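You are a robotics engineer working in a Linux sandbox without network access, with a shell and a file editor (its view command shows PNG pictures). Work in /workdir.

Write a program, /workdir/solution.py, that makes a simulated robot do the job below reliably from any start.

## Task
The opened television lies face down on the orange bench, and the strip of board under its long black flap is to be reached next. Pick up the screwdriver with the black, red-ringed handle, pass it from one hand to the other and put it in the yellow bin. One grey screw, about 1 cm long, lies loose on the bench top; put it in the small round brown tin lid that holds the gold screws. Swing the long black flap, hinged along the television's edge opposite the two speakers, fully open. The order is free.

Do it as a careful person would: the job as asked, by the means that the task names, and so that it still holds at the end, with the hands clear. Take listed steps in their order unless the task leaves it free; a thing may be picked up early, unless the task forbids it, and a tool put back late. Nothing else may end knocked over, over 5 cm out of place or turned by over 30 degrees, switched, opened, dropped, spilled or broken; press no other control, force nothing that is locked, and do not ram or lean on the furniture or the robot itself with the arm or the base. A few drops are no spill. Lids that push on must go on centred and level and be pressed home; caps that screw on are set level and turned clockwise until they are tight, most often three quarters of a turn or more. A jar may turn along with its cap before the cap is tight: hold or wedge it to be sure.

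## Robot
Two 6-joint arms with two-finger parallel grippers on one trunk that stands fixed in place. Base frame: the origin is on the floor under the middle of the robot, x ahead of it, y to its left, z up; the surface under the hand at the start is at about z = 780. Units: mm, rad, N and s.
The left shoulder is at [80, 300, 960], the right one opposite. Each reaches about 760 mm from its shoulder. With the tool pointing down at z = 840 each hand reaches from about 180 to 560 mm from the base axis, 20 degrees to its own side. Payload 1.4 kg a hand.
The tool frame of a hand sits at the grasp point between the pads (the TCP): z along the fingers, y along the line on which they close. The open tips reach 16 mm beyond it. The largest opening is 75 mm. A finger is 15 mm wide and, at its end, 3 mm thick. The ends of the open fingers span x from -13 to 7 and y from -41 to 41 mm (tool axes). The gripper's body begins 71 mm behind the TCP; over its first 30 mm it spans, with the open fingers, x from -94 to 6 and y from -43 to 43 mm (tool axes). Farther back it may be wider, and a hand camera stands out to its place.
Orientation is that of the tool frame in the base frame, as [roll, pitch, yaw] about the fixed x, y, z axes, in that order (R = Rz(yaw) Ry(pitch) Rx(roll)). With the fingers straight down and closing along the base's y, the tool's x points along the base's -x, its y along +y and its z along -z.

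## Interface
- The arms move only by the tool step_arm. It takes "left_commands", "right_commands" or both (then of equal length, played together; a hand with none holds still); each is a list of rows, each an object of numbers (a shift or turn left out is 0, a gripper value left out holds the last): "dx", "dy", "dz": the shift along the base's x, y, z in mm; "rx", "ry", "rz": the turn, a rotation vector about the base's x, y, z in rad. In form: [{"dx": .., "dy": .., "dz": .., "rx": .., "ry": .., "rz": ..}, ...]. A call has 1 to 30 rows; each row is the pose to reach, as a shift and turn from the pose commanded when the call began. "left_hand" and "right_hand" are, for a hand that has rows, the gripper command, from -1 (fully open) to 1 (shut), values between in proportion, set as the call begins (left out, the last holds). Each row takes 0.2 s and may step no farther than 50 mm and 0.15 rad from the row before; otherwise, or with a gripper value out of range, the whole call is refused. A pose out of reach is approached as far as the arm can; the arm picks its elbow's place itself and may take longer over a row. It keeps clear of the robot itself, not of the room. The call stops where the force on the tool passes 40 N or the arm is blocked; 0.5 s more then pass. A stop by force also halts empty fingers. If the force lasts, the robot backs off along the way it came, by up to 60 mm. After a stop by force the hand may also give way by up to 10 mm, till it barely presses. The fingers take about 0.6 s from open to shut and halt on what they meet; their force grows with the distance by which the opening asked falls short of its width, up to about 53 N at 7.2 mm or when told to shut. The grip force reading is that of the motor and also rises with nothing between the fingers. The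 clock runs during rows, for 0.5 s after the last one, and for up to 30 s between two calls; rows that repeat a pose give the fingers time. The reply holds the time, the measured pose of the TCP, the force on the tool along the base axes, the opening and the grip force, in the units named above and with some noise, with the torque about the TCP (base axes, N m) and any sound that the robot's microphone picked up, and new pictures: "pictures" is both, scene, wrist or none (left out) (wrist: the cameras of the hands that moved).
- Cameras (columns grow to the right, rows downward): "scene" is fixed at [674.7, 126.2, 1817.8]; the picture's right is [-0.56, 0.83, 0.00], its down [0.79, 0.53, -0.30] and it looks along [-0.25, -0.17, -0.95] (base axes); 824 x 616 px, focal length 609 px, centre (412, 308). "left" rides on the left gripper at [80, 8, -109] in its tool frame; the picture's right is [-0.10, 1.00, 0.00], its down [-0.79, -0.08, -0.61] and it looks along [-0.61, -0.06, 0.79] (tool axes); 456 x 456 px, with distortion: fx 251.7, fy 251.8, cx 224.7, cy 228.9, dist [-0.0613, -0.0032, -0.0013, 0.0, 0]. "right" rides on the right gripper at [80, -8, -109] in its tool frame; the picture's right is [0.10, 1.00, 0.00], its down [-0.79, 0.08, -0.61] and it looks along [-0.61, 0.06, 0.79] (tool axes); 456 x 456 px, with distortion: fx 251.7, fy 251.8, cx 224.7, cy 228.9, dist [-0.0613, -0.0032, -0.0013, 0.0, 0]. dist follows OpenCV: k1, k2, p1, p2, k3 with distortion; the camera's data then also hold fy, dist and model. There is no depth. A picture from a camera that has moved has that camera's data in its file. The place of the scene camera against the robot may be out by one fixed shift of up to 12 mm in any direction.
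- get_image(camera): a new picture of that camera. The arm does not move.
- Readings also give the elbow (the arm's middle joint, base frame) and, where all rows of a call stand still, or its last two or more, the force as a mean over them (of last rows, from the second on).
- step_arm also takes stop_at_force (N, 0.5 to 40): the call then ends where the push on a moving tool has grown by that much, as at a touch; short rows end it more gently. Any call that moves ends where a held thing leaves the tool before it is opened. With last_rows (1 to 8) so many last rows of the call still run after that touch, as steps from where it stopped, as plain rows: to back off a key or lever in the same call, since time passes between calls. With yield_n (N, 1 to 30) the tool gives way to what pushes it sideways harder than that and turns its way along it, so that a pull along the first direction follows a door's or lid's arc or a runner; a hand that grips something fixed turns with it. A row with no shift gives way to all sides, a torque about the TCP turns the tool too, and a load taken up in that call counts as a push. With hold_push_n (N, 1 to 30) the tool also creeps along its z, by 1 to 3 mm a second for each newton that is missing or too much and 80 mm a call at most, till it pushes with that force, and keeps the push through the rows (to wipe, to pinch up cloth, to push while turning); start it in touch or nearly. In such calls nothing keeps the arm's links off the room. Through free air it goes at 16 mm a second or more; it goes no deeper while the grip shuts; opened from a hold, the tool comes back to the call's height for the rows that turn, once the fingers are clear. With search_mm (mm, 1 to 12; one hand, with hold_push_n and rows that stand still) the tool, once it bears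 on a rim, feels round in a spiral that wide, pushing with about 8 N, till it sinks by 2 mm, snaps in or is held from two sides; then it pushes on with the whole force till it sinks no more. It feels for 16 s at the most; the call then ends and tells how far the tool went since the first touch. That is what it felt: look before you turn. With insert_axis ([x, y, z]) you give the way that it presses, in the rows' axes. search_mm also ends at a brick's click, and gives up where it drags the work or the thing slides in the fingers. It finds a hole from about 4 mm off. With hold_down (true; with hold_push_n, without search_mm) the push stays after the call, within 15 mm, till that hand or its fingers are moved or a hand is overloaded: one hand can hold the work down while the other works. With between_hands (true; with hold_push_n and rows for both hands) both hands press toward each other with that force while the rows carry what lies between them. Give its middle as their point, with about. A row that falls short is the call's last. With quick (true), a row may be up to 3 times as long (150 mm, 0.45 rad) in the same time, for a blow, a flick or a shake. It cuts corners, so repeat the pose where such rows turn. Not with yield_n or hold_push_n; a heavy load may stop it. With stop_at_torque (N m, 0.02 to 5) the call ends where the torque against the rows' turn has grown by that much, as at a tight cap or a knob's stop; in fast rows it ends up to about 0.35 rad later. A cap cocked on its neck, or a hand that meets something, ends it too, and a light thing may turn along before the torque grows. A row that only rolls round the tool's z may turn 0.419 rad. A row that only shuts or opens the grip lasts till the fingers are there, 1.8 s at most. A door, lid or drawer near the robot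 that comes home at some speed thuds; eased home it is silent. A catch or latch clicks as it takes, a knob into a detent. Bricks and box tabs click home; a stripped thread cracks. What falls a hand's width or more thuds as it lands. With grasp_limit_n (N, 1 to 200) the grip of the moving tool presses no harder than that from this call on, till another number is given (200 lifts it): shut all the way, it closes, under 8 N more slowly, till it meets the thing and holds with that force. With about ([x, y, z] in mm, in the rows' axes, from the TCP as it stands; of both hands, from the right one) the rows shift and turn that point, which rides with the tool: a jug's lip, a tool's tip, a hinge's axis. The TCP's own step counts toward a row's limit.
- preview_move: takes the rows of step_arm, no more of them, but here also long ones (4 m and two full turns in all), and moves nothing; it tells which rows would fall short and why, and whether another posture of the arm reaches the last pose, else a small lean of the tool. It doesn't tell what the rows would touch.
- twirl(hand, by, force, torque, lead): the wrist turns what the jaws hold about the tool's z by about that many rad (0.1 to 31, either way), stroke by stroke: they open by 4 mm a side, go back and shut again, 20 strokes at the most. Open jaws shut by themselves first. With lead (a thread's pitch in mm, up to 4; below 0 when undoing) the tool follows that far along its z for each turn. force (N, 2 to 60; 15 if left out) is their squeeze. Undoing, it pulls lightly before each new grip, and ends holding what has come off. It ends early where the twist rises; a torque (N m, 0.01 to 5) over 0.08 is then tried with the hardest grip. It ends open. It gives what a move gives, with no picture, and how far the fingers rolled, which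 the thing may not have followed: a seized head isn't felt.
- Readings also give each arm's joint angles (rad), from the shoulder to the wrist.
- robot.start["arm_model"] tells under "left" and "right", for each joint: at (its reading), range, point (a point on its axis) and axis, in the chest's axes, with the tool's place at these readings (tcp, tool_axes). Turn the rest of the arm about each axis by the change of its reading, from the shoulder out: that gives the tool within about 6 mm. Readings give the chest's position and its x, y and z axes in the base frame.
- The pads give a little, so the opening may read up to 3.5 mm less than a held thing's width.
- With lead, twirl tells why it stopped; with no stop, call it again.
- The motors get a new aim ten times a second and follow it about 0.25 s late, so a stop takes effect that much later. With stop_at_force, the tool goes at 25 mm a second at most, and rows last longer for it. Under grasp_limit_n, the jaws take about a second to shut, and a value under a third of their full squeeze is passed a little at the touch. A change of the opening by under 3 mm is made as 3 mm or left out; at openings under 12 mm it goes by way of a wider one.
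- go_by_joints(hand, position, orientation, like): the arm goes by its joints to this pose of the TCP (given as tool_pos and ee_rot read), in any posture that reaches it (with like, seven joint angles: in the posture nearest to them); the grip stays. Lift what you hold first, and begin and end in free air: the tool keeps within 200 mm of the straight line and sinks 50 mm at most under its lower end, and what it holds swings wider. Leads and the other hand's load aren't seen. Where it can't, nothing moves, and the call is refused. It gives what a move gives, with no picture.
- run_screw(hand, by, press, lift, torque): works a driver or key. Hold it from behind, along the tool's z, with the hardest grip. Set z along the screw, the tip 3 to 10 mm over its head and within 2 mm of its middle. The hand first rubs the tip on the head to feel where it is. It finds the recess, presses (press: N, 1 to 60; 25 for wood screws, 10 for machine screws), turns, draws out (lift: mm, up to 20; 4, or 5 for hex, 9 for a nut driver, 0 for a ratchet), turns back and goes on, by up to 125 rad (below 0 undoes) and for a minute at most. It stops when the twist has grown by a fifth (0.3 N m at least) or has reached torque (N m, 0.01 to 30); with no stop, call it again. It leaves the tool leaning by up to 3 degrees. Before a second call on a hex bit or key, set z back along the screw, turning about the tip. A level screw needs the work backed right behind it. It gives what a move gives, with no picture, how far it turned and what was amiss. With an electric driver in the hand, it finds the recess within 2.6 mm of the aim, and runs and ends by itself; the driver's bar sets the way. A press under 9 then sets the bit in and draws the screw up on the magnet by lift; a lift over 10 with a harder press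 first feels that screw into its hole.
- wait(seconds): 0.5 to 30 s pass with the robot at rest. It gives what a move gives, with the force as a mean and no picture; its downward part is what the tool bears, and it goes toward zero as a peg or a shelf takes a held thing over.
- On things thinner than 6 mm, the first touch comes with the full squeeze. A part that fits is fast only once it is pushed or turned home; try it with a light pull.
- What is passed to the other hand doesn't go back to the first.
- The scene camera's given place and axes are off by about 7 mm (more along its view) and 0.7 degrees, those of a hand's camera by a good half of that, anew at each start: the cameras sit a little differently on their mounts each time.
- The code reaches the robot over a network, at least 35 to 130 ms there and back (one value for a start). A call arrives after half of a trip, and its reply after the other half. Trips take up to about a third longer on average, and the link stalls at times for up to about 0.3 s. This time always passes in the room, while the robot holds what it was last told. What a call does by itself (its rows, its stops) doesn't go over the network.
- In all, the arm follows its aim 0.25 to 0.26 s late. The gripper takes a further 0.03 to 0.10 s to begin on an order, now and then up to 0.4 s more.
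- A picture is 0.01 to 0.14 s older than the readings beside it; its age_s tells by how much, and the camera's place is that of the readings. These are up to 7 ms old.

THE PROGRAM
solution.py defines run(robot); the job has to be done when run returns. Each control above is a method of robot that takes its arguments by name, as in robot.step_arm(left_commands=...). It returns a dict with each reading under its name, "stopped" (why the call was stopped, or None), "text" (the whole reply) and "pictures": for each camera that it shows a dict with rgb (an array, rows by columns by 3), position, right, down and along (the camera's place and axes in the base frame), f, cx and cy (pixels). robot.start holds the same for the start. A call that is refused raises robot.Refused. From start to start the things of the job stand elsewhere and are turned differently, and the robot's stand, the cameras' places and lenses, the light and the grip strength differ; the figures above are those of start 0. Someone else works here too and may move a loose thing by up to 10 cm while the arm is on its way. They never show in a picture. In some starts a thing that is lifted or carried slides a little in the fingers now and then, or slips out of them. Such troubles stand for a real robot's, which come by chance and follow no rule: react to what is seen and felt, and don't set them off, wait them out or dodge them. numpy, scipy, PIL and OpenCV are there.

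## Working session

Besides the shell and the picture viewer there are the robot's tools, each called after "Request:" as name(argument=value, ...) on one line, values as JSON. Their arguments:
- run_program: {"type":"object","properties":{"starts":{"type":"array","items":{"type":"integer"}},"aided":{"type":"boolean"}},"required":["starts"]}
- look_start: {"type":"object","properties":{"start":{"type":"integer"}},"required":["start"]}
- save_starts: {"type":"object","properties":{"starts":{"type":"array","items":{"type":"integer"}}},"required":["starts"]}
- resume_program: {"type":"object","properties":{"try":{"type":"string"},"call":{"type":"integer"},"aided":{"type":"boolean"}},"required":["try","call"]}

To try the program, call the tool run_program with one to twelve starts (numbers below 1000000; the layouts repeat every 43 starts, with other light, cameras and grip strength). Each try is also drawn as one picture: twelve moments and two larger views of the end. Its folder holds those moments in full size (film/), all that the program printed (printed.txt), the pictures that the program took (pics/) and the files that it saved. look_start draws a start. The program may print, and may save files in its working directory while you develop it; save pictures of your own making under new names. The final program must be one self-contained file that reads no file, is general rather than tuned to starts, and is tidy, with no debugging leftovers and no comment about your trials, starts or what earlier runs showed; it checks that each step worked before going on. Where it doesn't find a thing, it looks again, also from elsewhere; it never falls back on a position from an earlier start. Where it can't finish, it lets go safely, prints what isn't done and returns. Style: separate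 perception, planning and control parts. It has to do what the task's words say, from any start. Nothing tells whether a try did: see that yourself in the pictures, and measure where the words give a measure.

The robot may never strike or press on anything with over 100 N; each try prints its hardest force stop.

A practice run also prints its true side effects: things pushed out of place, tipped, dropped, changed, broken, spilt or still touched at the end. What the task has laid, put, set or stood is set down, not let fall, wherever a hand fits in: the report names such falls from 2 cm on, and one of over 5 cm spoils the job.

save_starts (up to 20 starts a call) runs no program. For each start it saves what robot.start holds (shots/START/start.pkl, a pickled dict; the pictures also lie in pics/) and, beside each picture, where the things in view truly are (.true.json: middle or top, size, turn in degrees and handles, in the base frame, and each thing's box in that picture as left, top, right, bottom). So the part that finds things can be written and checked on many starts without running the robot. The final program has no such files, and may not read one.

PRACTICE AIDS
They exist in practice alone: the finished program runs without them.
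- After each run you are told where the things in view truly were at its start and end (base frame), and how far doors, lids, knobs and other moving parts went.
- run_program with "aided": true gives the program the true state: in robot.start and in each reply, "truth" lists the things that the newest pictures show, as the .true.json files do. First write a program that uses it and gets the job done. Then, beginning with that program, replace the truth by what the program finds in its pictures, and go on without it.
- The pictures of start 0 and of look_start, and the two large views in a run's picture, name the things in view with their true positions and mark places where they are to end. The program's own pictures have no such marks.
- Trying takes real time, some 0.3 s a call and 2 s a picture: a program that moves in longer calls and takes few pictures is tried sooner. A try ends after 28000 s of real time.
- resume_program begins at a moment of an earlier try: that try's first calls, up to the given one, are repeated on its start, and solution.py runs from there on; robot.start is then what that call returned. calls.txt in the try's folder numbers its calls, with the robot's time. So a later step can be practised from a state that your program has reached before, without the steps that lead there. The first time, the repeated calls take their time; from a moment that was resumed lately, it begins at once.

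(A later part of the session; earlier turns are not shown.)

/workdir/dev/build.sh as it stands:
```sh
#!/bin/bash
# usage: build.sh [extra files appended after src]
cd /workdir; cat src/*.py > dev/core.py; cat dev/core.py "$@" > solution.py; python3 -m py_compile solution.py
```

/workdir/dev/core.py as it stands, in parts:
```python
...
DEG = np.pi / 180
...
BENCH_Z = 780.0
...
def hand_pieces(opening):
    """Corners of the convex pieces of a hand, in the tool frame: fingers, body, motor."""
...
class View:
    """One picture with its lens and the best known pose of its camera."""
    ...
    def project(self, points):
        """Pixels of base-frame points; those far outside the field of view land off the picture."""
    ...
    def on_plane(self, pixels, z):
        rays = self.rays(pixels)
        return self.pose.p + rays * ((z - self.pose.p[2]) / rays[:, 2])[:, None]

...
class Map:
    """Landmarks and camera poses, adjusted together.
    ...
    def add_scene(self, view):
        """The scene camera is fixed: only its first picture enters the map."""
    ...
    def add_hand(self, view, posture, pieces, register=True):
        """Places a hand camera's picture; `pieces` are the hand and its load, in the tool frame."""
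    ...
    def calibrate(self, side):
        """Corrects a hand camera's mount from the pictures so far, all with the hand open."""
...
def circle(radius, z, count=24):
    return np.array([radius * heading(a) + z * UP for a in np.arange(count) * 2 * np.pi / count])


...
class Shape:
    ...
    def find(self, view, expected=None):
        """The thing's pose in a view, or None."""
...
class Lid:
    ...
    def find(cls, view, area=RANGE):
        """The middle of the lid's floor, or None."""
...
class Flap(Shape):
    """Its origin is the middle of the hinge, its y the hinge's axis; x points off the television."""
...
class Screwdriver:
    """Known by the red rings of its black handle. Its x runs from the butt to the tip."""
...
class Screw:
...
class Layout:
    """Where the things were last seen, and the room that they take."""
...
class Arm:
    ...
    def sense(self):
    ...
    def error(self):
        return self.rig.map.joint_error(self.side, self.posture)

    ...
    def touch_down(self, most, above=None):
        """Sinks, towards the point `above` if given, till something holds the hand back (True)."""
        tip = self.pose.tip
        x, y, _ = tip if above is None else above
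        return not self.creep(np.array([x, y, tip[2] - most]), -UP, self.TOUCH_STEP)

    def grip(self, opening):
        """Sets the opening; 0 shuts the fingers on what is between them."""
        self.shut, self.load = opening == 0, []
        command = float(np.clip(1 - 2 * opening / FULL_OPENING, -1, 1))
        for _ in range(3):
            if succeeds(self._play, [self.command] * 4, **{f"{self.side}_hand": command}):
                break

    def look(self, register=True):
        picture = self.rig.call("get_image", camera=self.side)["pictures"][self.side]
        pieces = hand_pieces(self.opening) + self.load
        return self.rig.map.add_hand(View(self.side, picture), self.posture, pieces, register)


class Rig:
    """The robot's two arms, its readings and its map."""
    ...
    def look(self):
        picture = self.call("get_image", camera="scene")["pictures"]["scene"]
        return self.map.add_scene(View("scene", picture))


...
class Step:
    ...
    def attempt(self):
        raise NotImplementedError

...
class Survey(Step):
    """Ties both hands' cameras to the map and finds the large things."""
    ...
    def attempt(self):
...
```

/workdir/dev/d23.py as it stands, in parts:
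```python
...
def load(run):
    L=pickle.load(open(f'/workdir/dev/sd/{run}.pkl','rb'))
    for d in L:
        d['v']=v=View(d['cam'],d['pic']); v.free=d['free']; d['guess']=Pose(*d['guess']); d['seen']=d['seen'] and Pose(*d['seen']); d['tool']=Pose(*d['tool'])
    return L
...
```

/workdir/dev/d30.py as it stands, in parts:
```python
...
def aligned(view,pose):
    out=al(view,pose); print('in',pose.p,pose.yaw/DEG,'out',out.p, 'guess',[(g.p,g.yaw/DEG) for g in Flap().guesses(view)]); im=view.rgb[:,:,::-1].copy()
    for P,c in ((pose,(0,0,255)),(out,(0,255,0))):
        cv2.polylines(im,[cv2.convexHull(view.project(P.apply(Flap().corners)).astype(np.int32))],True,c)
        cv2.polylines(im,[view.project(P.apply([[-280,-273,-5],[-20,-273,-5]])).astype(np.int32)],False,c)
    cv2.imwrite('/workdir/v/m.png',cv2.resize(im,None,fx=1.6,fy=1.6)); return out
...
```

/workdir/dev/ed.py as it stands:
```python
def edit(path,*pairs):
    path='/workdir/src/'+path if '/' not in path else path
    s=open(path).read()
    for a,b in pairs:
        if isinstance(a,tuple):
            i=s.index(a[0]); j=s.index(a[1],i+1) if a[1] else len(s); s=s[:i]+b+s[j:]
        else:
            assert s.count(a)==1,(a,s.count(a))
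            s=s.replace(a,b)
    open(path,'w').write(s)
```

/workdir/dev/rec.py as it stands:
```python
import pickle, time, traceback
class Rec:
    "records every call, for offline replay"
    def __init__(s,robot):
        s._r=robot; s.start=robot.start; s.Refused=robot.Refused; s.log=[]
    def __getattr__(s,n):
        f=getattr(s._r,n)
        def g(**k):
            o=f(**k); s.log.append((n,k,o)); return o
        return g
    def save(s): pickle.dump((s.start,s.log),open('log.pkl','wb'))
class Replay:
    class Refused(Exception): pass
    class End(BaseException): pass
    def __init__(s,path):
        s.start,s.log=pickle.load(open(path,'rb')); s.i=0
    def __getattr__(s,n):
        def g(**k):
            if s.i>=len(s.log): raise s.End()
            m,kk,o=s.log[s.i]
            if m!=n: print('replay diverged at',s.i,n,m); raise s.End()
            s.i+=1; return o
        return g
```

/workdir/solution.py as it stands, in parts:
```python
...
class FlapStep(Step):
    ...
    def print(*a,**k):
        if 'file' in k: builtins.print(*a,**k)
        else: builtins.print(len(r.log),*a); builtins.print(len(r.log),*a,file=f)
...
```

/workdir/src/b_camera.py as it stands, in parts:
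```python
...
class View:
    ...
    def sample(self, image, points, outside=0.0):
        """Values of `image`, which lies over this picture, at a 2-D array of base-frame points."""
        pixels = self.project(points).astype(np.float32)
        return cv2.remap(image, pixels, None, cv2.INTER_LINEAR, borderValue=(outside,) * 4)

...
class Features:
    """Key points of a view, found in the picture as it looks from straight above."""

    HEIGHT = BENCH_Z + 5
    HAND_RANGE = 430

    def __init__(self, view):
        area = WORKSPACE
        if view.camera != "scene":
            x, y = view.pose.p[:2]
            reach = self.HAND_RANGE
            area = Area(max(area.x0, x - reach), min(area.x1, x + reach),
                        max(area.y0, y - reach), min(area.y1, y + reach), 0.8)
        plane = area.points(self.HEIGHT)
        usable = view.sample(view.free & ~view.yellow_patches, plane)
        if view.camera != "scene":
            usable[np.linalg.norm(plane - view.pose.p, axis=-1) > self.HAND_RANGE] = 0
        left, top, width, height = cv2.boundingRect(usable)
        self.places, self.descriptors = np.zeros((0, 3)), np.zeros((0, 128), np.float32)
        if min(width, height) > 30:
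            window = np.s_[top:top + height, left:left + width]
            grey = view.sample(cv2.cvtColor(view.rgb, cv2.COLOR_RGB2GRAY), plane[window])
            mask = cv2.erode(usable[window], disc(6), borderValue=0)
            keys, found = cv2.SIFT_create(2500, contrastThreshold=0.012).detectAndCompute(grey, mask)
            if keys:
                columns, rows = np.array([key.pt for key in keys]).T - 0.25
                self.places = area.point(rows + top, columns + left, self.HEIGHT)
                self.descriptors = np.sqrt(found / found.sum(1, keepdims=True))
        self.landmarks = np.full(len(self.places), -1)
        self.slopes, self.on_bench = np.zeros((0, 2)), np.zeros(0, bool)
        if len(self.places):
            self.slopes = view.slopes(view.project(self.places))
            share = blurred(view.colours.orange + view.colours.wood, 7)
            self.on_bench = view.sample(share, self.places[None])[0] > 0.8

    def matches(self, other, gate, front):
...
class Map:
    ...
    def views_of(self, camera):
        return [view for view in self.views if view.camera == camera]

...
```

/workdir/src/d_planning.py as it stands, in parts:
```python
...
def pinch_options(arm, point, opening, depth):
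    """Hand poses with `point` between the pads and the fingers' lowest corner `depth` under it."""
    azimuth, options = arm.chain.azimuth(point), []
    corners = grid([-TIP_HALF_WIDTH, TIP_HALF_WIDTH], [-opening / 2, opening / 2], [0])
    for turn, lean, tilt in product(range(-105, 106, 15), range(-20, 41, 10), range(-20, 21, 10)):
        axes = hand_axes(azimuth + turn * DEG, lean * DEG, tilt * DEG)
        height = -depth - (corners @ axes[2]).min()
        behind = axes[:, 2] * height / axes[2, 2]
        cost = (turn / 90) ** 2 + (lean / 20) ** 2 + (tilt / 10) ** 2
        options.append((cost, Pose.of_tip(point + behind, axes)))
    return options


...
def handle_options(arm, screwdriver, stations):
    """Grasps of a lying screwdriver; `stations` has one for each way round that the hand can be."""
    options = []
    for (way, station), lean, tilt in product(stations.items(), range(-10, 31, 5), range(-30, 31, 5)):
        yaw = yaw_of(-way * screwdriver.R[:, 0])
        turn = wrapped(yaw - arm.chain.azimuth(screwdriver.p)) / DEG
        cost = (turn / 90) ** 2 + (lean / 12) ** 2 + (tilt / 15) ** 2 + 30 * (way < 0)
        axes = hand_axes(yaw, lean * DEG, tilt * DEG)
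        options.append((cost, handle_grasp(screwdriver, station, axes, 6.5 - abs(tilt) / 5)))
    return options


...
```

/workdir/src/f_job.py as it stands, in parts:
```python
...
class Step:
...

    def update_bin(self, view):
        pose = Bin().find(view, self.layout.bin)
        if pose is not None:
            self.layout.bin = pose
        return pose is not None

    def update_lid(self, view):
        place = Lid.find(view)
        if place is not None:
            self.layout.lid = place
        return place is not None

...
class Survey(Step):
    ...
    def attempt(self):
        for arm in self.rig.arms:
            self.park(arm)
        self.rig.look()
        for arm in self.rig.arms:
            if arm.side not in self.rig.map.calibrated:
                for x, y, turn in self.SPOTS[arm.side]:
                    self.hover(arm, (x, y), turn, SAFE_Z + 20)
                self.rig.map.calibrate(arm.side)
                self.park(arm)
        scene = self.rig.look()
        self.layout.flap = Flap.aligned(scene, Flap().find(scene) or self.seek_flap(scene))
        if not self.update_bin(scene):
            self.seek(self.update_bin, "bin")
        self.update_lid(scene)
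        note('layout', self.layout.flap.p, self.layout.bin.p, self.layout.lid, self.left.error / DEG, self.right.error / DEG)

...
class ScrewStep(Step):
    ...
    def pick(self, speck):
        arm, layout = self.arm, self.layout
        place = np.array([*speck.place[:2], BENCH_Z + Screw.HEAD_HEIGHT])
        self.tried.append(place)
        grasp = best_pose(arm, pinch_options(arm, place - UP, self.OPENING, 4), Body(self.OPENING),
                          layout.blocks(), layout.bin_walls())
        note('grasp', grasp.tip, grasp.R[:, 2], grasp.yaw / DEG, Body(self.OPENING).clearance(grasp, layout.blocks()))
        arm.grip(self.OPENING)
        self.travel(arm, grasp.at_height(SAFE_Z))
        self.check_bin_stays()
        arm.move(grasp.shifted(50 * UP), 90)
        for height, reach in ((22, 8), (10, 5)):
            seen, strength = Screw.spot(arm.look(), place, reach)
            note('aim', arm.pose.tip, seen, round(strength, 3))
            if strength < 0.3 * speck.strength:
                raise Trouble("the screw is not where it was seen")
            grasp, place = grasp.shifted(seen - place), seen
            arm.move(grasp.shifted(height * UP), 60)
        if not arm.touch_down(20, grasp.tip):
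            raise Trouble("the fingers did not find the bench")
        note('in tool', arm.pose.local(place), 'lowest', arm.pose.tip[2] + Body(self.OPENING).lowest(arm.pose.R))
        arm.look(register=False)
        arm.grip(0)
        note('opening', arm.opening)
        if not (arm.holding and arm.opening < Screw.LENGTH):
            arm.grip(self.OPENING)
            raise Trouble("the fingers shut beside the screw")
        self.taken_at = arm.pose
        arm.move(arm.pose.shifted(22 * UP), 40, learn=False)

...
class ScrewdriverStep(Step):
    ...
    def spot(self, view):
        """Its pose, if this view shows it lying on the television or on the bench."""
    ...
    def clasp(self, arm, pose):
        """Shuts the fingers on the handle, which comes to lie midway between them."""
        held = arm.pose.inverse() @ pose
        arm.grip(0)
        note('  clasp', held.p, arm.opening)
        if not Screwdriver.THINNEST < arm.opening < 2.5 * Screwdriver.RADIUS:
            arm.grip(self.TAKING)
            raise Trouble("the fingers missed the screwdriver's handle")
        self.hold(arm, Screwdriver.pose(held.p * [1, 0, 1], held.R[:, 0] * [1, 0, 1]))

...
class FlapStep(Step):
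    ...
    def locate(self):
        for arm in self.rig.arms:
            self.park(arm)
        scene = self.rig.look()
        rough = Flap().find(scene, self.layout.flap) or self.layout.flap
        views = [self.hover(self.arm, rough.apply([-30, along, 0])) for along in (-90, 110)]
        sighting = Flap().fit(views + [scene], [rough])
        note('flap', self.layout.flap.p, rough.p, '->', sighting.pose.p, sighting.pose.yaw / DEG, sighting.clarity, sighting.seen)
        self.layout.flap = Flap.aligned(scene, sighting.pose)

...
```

```bash
cd /workdir; cat > dev/d31.py <<'EOF'
"how the map evolves: scene error and matches after each registered view"
import sys,pickle,types; sys.path.insert(0,'/workdir/dev')
from rec import Replay
import numpy as np
np.set_printoptions(precision=1,suppress=True,linewidth=200,legacy='1.25')
run=sys.argv[1]; N=int(sys.argv[2])
src=open(f'/workdir/runs/{run}/solution.py').read().split("\nimport sys")[0] if len(sys.argv)<4 else open('/workdir/dev/core.py').read()
m=types.ModuleType('old'); sys.modules['old']=m; exec(src,m.__dict__); m.note=lambda *a:None; m.print=lambda *a,**k:None
r=Replay(f'/workdir/runs/{run}/log.pkl'); reg=m.Map._register
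def register(s,v):
    reg(s,v); sc=s.views[0]; L=v.features.landmarks; shared=np.isin(L[L>=0],sc.features.landmarks).sum()
    k=L>=0; res=np.linalg.norm(v.project(s.landmarks[L[k]])-v.project(v.features.places[k]),axis=1) if k.any() else np.zeros(1)
    print(r.i,v.camera,'marks',k.sum(),'with scene',shared,f'res {np.median(res):.1f} {np.mean(res>3):.2f}','err',v.error/m.DEG if v.camera!='scene' else '','| scene',sc.error[:3],sc.error[3:]/m.DEG,'pt',sc.on_plane([[412,308]],780)[0][:2])
    if len(s.views)>N: raise r.End()
m.Map._register=register
try: m.run(r)
except r.End: pass
EOF
python3 dev/d31.py 022_start49 26
```

```text
5 scene marks 0 with scene 0 res 0.0 0.00 err  | scene [0. 0. 0.] [0. 0. 0.] pt [524.2 -23.3]
7 left marks 87 with scene 87 res 0.2 0.02 err [ 0.   1.8  1.2 -2.3 -0.9  1.9] | scene [-10.    4.5  22.3] [0.6 0.5 0.1] pt [510.3  -8.4]
10 left marks 180 with scene 97 res 0.2 0.00 err [-0.   2.6  1.5 -3.2 -0.5  1.6] | scene [-11.4  13.6  -3.1] [ 0.4  0.1 -0.1] pt [508.6  -2.4]
13 left marks 186 with scene 69 res 0.1 0.00 err [-0.2  2.5  0.9 -2.7 -1.   1. ] | scene [-11.2  13.2   5.6] [ 0.4  0.1 -0.2] pt [511.7  -3.9]
15 left marks 205 with scene 81 res 0.1 0.03 err [-0.3  2.7  0.8 -2.8 -0.9  1. ] | scene [-8.6 17.7  4.4] [ 0.1  0.3 -0.4] pt [509.3  -5.6]
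18 right marks 194 with scene 56 res 0.1 0.01 err [-2.6  2.2  1.3 -1.2 -0.5 -0.2] | scene [-11.4  18.5   2.4] [-0.2  0.2 -0.6] pt [508.  -11.2]
21 right marks 257 with scene 58 res 0.1 0.00 err [-2.2  2.2  1.7 -0.2  0.3  0.5] | scene [-10.1  21.9   1.7] [-0.5  0.3 -0.6] pt [507.8 -12.8]
24 right marks 331 with scene 81 res 0.2 0.02 err [-1.3  0.5  0.4  3.2  2.3  1.4] | scene [-9.5 36.  -1.2] [-2.   0.6 -1.5] pt [500.8 -30.8]
26 right marks 436 with scene 70 res 0.2 0.02 err [-2.5  0.7  0.8  2.9  2.   1.4] | scene [-3.4 36.5  1.1] [-1.9  1.1 -1.5] pt [497.1 -29.4]
30 right marks 441 with scene 57 res 0.1 0.01 err [-1.9  0.4  1.1  3.5  0.3  1.3] | scene [ 2.8 27.6  0.6] [-0.9  1.6 -1.2] pt [494.2 -16.7]
32 right marks 375 with scene 42 res 0.2 0.00 err [-1.   0.7 -0.4  3.3 -1.5  1.5] | scene [ 0.9 13.1  6.4] [ 0.7  1.6 -0.8] pt [494.6  -0.4]
34 right marks 216 with scene 15 res 0.4 0.03 err [-0.8  0.8 -0.5  3.2 -2.1  1.5] | scene [ 0.6 10.7  8.3] [ 1.1  1.6 -0.7] pt [494.7   3.4]
36 right marks 177 with scene 22 res 0.2 0.01 err [-0.9  0.5 -0.2  2.9 -2.3  1.6] | scene [-0.3 11.   9.1] [ 1.1  1.5 -0.8] pt [495.1   3.2]
38 right marks 126 with scene 26 res 0.2 0.01 err [-1.2  0.5 -0.1  2.9 -2.2  1.5] | scene [-1.5 12.5  9.7] [ 1.   1.4 -0.7] pt [496.3   2.9]
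40 right marks 331 with scene 42 res 0.2 0.01 err [-1.3  0.4 -0.   2.8 -2.1  1.6] | scene [-1.2 12.   9.8] [ 1.   1.4 -0.7] pt [496.4   2.8]
42 right marks 465 with scene 79 res 0.2 0.02 err [-1.2  0.4  0.   3.  -2.   1.5] | scene [ 0.5 11.9 11. ] [ 1.   1.6 -0.7] pt [495.6   3. ]
44 right marks 528 with scene 104 res 0.2 0.01 err [-1.2  0.4  0.   3.1 -2.   1.5] | scene [ 0.3 11.8 11.6] [ 1.   1.6 -0.7] pt [495.5   3.1]
47 right marks 369 with scene 82 res 0.1 0.01 err [-1.   0.4  0.1  3.3 -2.1  1.6] | scene [-1.3 12.4 12.9] [ 1.   1.4 -0.7] pt [496.5   3.4]
49 right marks 497 with scene 100 res 0.2 0.02 err [-0.9  0.4  0.1  3.  -2.   1.6] | scene [-2.4 13.3 13.9] [ 1.   1.3 -0.7] pt [497.3   3.3]
51 right marks 406 with scene 64 res 0.1 0.02 err [-1.   0.3  0.   3.2 -2.1  1.6] | scene [-0.7 13.2 13.9] [ 1.   1.5 -0.7] pt [496.4   3.4]
53 right marks 32 with scene 2 res 0.2 0.00 err [-0.9  0.4  0.   3.1 -2.   1.7] | scene [-0.9 13.2 13.7] [ 1.   1.5 -0.8] pt [496.4   3.3]
59 right marks 135 with scene 19 res 0.2 0.01 err [-1.2  0.4 -0.4  3.1 -2.1  1.6] | scene [-0.9 13.6 14.4] [ 1.   1.5 -0.7] pt [496.7   3.4]
61 right marks 112 with scene 16 res 0.2 0.03 err [-0.9  0.4 -0.4  3.1 -2.   1.7] | scene [-1.2 13.8 14.1] [ 0.9  1.4 -0.7] pt [496.9   3.3]
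77 right marks 0 with scene 0 res 0.0 0.00 err [-0.9  0.4 -0.3  3.1 -1.9  1.5] | scene [-1.3 13.8 14.2] [ 0.9  1.4 -0.7] pt [497.    3.3]
79 right marks 0 with scene 0 res 0.0 0.00 err [-0.9  0.4 -0.3  3.1 -1.9  1.5] | scene [-1.3 13.8 14.2] [ 0.9  1.4 -0.7] pt [497.    3.3]
88 right marks 0 with scene 0 res 0.0 0.00 err [-1.1  0.5 -0.3  3.1 -1.9  1.5] | scene [-1.3 13.8 14.2] [ 0.9  1.4 -0.7] pt [497.    3.3]
93 left marks 326 with scene 69 res 0.2 0.02 err [-0.3  0.7 -0.8  2.3 -0.8  0.4] | scene [-0.8 14.6 13. ] [ 0.8  1.3 -0.9] pt [498.4   1.4]
```

```bash
cd /workdir; cat > dev/d32.py <<'EOF'
"which landmarks count as lying on the bench"
import sys,pickle,types; sys.path.insert(0,'/workdir/dev')
from rec import Replay
import numpy as np, core as m
from core import *
m.note=lambda *a:None
r=Replay(f'/workdir/runs/{sys.argv[1]}/log.pkl'); rig,lay=Rig(r),Layout(); Survey(rig,lay).attempt(); I=[]
for v in rig.map.views:
    im=v.rgb[:,:,::-1].copy(); f=v.features; px=v.project(f.places)
    for p,l,b in zip(px,f.landmarks,f.on_bench):
        if l>=0: cv2.circle(im,tuple(map(int,p)),2,(0,0,255) if rig.map.on_bench[l] else (255,0,0),-1)
    I.append(cv2.resize(im[:,:616] if v.camera=='scene' else im,(456,456)))
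cv2.imwrite('/workdir/v/m.png',np.vstack([np.hstack(I[i:i+3]) for i in (0,3,6)]))
z=rig.map.landmarks[:,2]; print(np.percentile(z[rig.map.on_bench],[5,25,50,75,95]),np.percentile(z[~rig.map.on_bench],[5,25,50,75,95]),rig.map.on_bench.sum())
EOF
python3 dev/d32.py 022_start49
```

```text
[779.86367352 779.98846825 780.00063575 780.01540274 780.10405797] [772.46530241 780.7586602  783.81934008 787.72533899 795.44219231] 74
```

View /workdir/v/m.png

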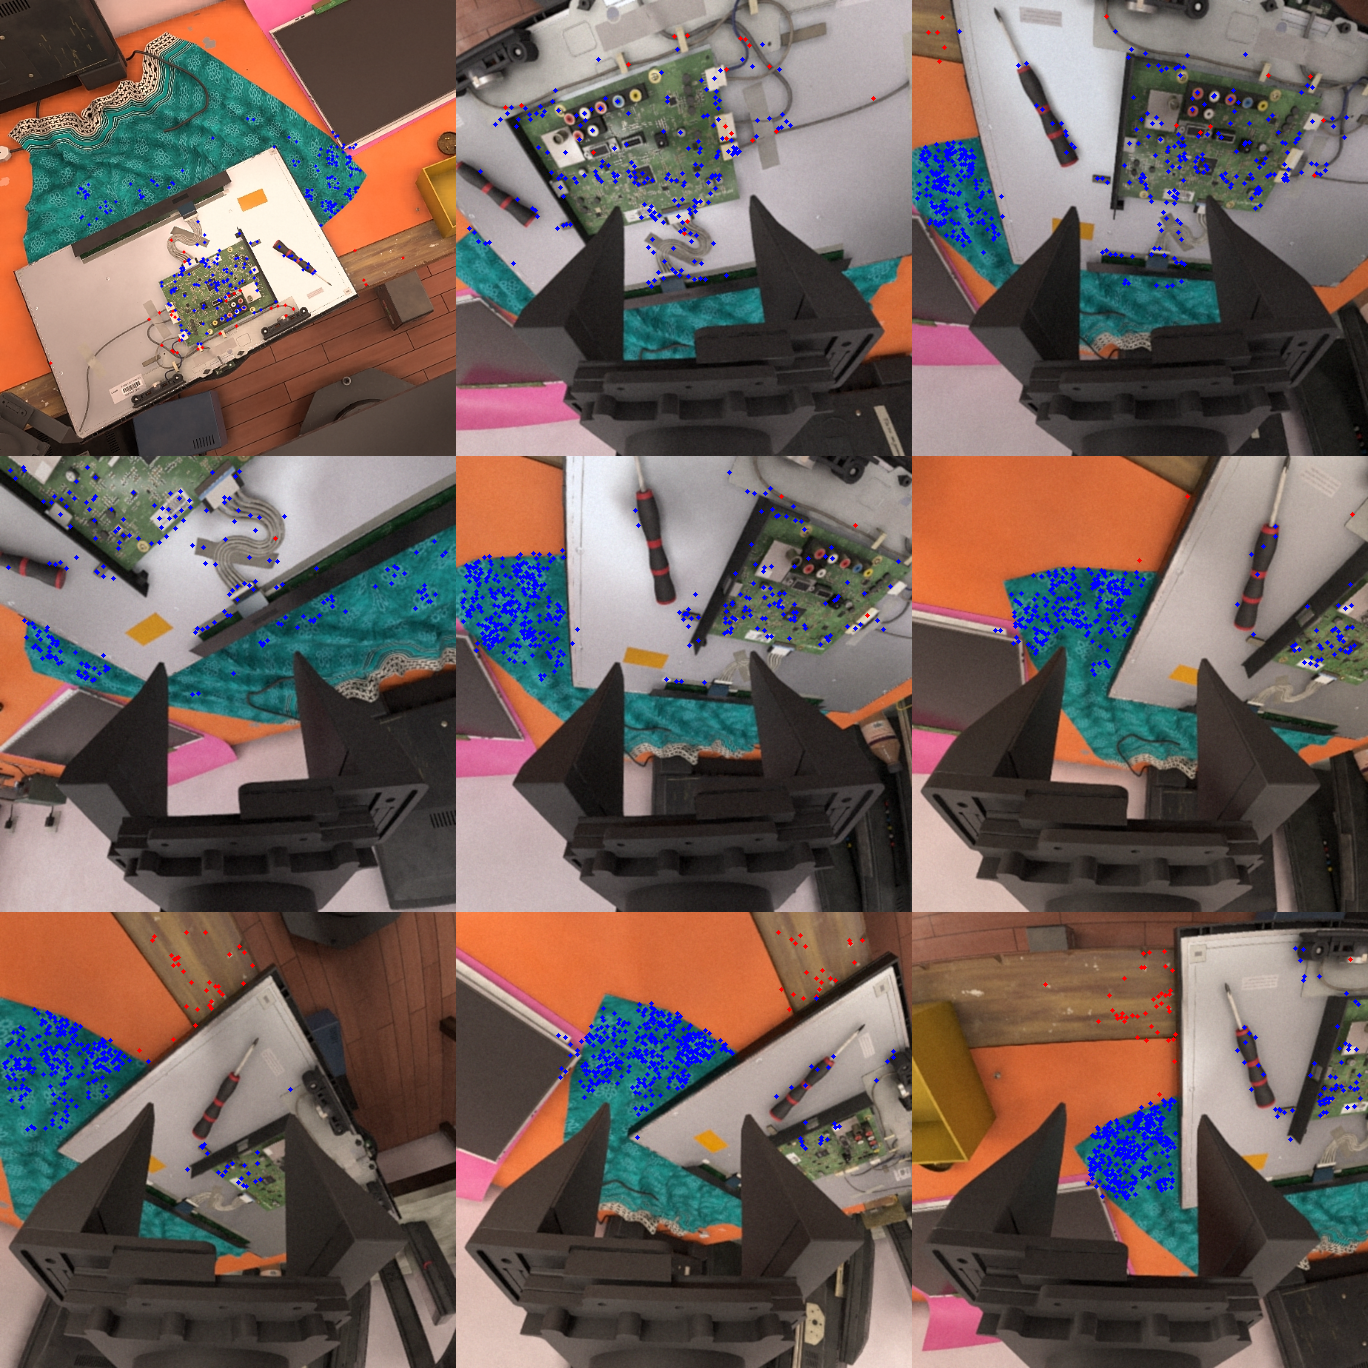

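```bash
cd /workdir; python3 - <<'EOF'
import sys; sys.path.insert(0,'dev')
from ed import edit
edit('b_camera.py',
("""    HAND_RANGE = 430
""","""    HAND_RANGE = 430
    BARE_FROM = -40             # left of this y lies the television, which warm light makes look wooden
"""),
("""            self.on_bench = view.sample(share, self.places[None])[0] > 0.8
""","""            self.on_bench = ((view.sample(share, self.places[None])[0] > 0.8)
                             & (self.places[:, 1] < self.BARE_FROM))
"""))
edit('d_planning.py',
("cost = (turn / 90) ** 2 + (lean / 20) ** 2 + (tilt / 10) ** 2","cost = (turn / 90) ** 2 + (lean / 14) ** 2 + (tilt / 8) ** 2"),
("range(-10, 31, 5), range(-30, 31, 5))","range(-10, 31, 5), range(-25, 26, 5))"),
("(lean / 12) ** 2 + (tilt / 15) ** 2 + 30 * (way < 0)","(lean / 12) ** 2 + (tilt / 9) ** 2 + 30 * (way < 0)"))
edit('f_job.py',
("""    def update_bin(self, view):""","""    def update_flap(self, scene):
        self.layout.flap = Flap.aligned(scene, Flap().find(scene, self.layout.flap) or self.layout.flap)

    def update_bin(self, view):"""),
("""                scene = self.rig.look()
                self.update_bin(scene)
                self.update_lid(scene)
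""","""                scene = self.rig.look()
                self.update_flap(self.rig.map.views_of("scene")[0])
                self.update_bin(scene)
                self.update_lid(scene)
"""),
("""        scene = self.rig.look()
        self.update_bin(scene)
        self.update_lid(scene)
        rough = self.spot(scene)""","""        scene = self.rig.look()
        self.update_flap(scene)
        self.update_bin(scene)
        self.update_lid(scene)
        rough = self.spot(scene)"""),
("""        rough = Flap().find(scene, self.layout.flap) or self.layout.flap
""","""        self.update_flap(scene)
        rough = self.layout.flap
"""),
("""        arm.look(register=False)
        arm.grip(0)
""","""        arm.look(register=False)
        if speck.place[2] < BENCH_Z + Screw.HEAD_HEIGHT or self.failures:
            arm.grip(self.RELEASE)
            arm.touch_down(8, grasp.tip)
        arm.grip(0)
"""),
("if not Screwdriver.THINNEST < arm.opening < 2.5 * Screwdriver.RADIUS:","if not Screwdriver.THINNEST - min(self.failures, 3) < arm.opening < 2.5 * Screwdriver.RADIUS:"))
EOF
dev/build.sh dev/x4.py; python3 dev/d31.py 022_start49 12 new | cut -c1-170
```

```text
5 scene marks 0 with scene 0 res 0.0 0.00 err  | scene [0. 0. 0.] [0. 0. 0.] pt [524.2 -23.3]
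7 left marks 87 with scene 87 res 0.1 0.01 err [ 0.2  0.3  0.1  0.3 -1.6  2. ] | scene [-8.9  7.6 -0.7] [0.7 0.4 0.2] pt [506.6  -2.3]
replay diverged at 8 get_image step_arm
```

```bash
cd /workdir; cat > dev/d33.py <<'EOF'
"feeds a log's pictures to the present map; drift of the frame after the survey, and share of pinned landmarks that are off"
import sys,pickle; sys.path.insert(0,'/workdir/dev')
import numpy as np, core as m
from core import *
np.set_printoptions(precision=1,suppress=True,linewidth=200,legacy='1.25')
class R:
    Refused=KeyError
for run in sys.argv[1:]:
    r=R(); r.start,log=pickle.load(open(f'/workdir/runs/{run}/log.pkl','rb')); rig=Rig(r); M=rig.map; out=[]
    for n,k,o in log:
        if 't' in o:
            rig.readings=dict(o); [a.sense() for a in rig.arms]
        if n!='get_image': continue
        c=k['camera']
        if c=='scene': M.add_scene(View(c,o['pictures'][c])); continue
        a=getattr(rig,c); M.add_hand(View(c,o['pictures'][c]),a.posture,hand_pieces(a.opening))
        if len(M.views_of(c))==4: M.calibrate(c)
        if len(M.views) in (5,9,17): out.append((M.views[0].on_plane([[412,308]],780)[0][:2],M.on_bench.sum()))
        if len(M.views)==17: break
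    print(run,*[f'{p} n{n};' for p,n in out],'L',rig.left.error/DEG,'R',rig.right.error/DEG,flush=True)
EOF
python3 dev/d33.py $(ls runs | grep "^02[12]")
```

```text
021_start45 [438.5 -77.5] n0; [439.1 -74.3] n49; [433.6 -73.9] n304; L [-0.2  0.1 -0.3  1.1 -0.1  1.6] R [ 0.1  0.  -0.2  0.6  0.   0.2]
021_start56 [473.1 -38. ] n0; [470.6 -33.3] n66; [467.4 -31.6] n399; L [-0.4  0.2 -0.1  3.1  0.4 -0.9] R [ 0.4  0.4 -0.5  2.4 -0.1 -0.1]
021_start58 [412.2 -76.5] n0; [406.  -71.5] n33; [403.1 -71.2] n277; L [ 0.1  0.2 -0.2  3.4  0.6 -3.1] R [ 1.   0.1 -0.2  3.   2.9  5.3]
021_start61 [459.4 -58.3] n0; [440.7 -65.4] n22; [440. -65.] n276; L [ 1.7 -0.4  0.  -1.7  0.8  3.8] R [-0.5  0.1 -0.1  1.5  2.7 -1.2]
021_start62 [ 636.6 -128. ] n0; [ 626.  -126.8] n89; [ 624.5 -127.8] n344; L [ 0.4 -0.1  0.1  1.4 -0.2  1.1] R [-1.1  0.2  0.3  3.  -0.5  3. ]
021_start63 [428.3   0.9] n0; [426.3   4.7] n98; [425.1   6.1] n407; L [-0.8 -0.1  0.   0.2 -3.  -2. ] R [-1.8  0.1  0.1  1.6 -3.1 -1.3]
021_start65 [457.5 -26.7] n0; [450.2 -31.7] n65; [445.3 -29.6] n382; L [ 0.9 -0.2 -0.1  2.6  1.1  1.2] R [-1.1  0.6 -0.4  5.1 -0.4 -2.9]
021_start71 [551.4 -78.9] n0; [548.6 -77.4] n69; [545.  -74.7] n259; L [ 0.4 -0.1 -0.2  1.6  0.4 -0.6] R [-0.1  0.   0.2  2.9  1.9  3.3]
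022_start46 [484.8 -78.3] n1; [491.8 -70.1] n49; [486.6 -69.4] n295; L [-1.5  0.3 -0.1  2.9 -3.9  1.7] R [ 0.7 -0.3  0.6  1.3  1.9 -1.5]
022_start49 [502.    1.5] n0; [498.5   1.4] n47; [496.8   3.5] n299; L [-0.2  0.4 -0.6  2.4 -0.7  0.4] R [-1.3  0.2  0.1  3.  -1.9  1.6]
022_start50 [530.2 -16.7] n0; [534.   -4.4] n78; [529.1  -2. ] n339; L [-0.8  0.4 -0.3  4.3  1.2 -0.3] R [ 0.5  0.1  0.2  0.8 -2.1  1.2]
022_start51 [388.4 -78.9] n0; [386.  -80.6] n31; [382.3 -79.1] n226; L [ 0.3  0.1 -0.6 -2.1 -0.6 -0.7] R [ 0.2  0.2 -1.  -1.5  1.6 -1.8]
022_start62 [ 635.7 -129.2] n0; [ 628.8 -129.5] n76; [ 626.1 -128.5] n348; L [ 0.3 -0.  -0.2  1.6 -0.3  1. ] R [-1.2  0.2  0.2  3.  -0.4  2.8]
022_start71 [553.7 -78.1] n1; [547.  -76.6] n67; [544.6 -75.1] n263; L [ 0.4  0.1 -0.5  1.8  0.1 -0.6] R [-0.2  0.   0.2  2.9  1.8  3.3]
```

```bash
cd /workdir; cat > dev/queue.txt <<'EOF'
right:screw:1:1.0 left:sd:2:1.0
right:screw:2:0.3 right:sd:2:0.25
right:screw:2:0.5 right:sd:2:0.35
right:screw:1:1.0 left:sd:3:0.9 right:sd:2:1.0
right:screw:2:0.5 right:sd:1:0.3
right:screw:1:1.0 right:sd:2:0.6
EOF
```

```text
(no output)
```

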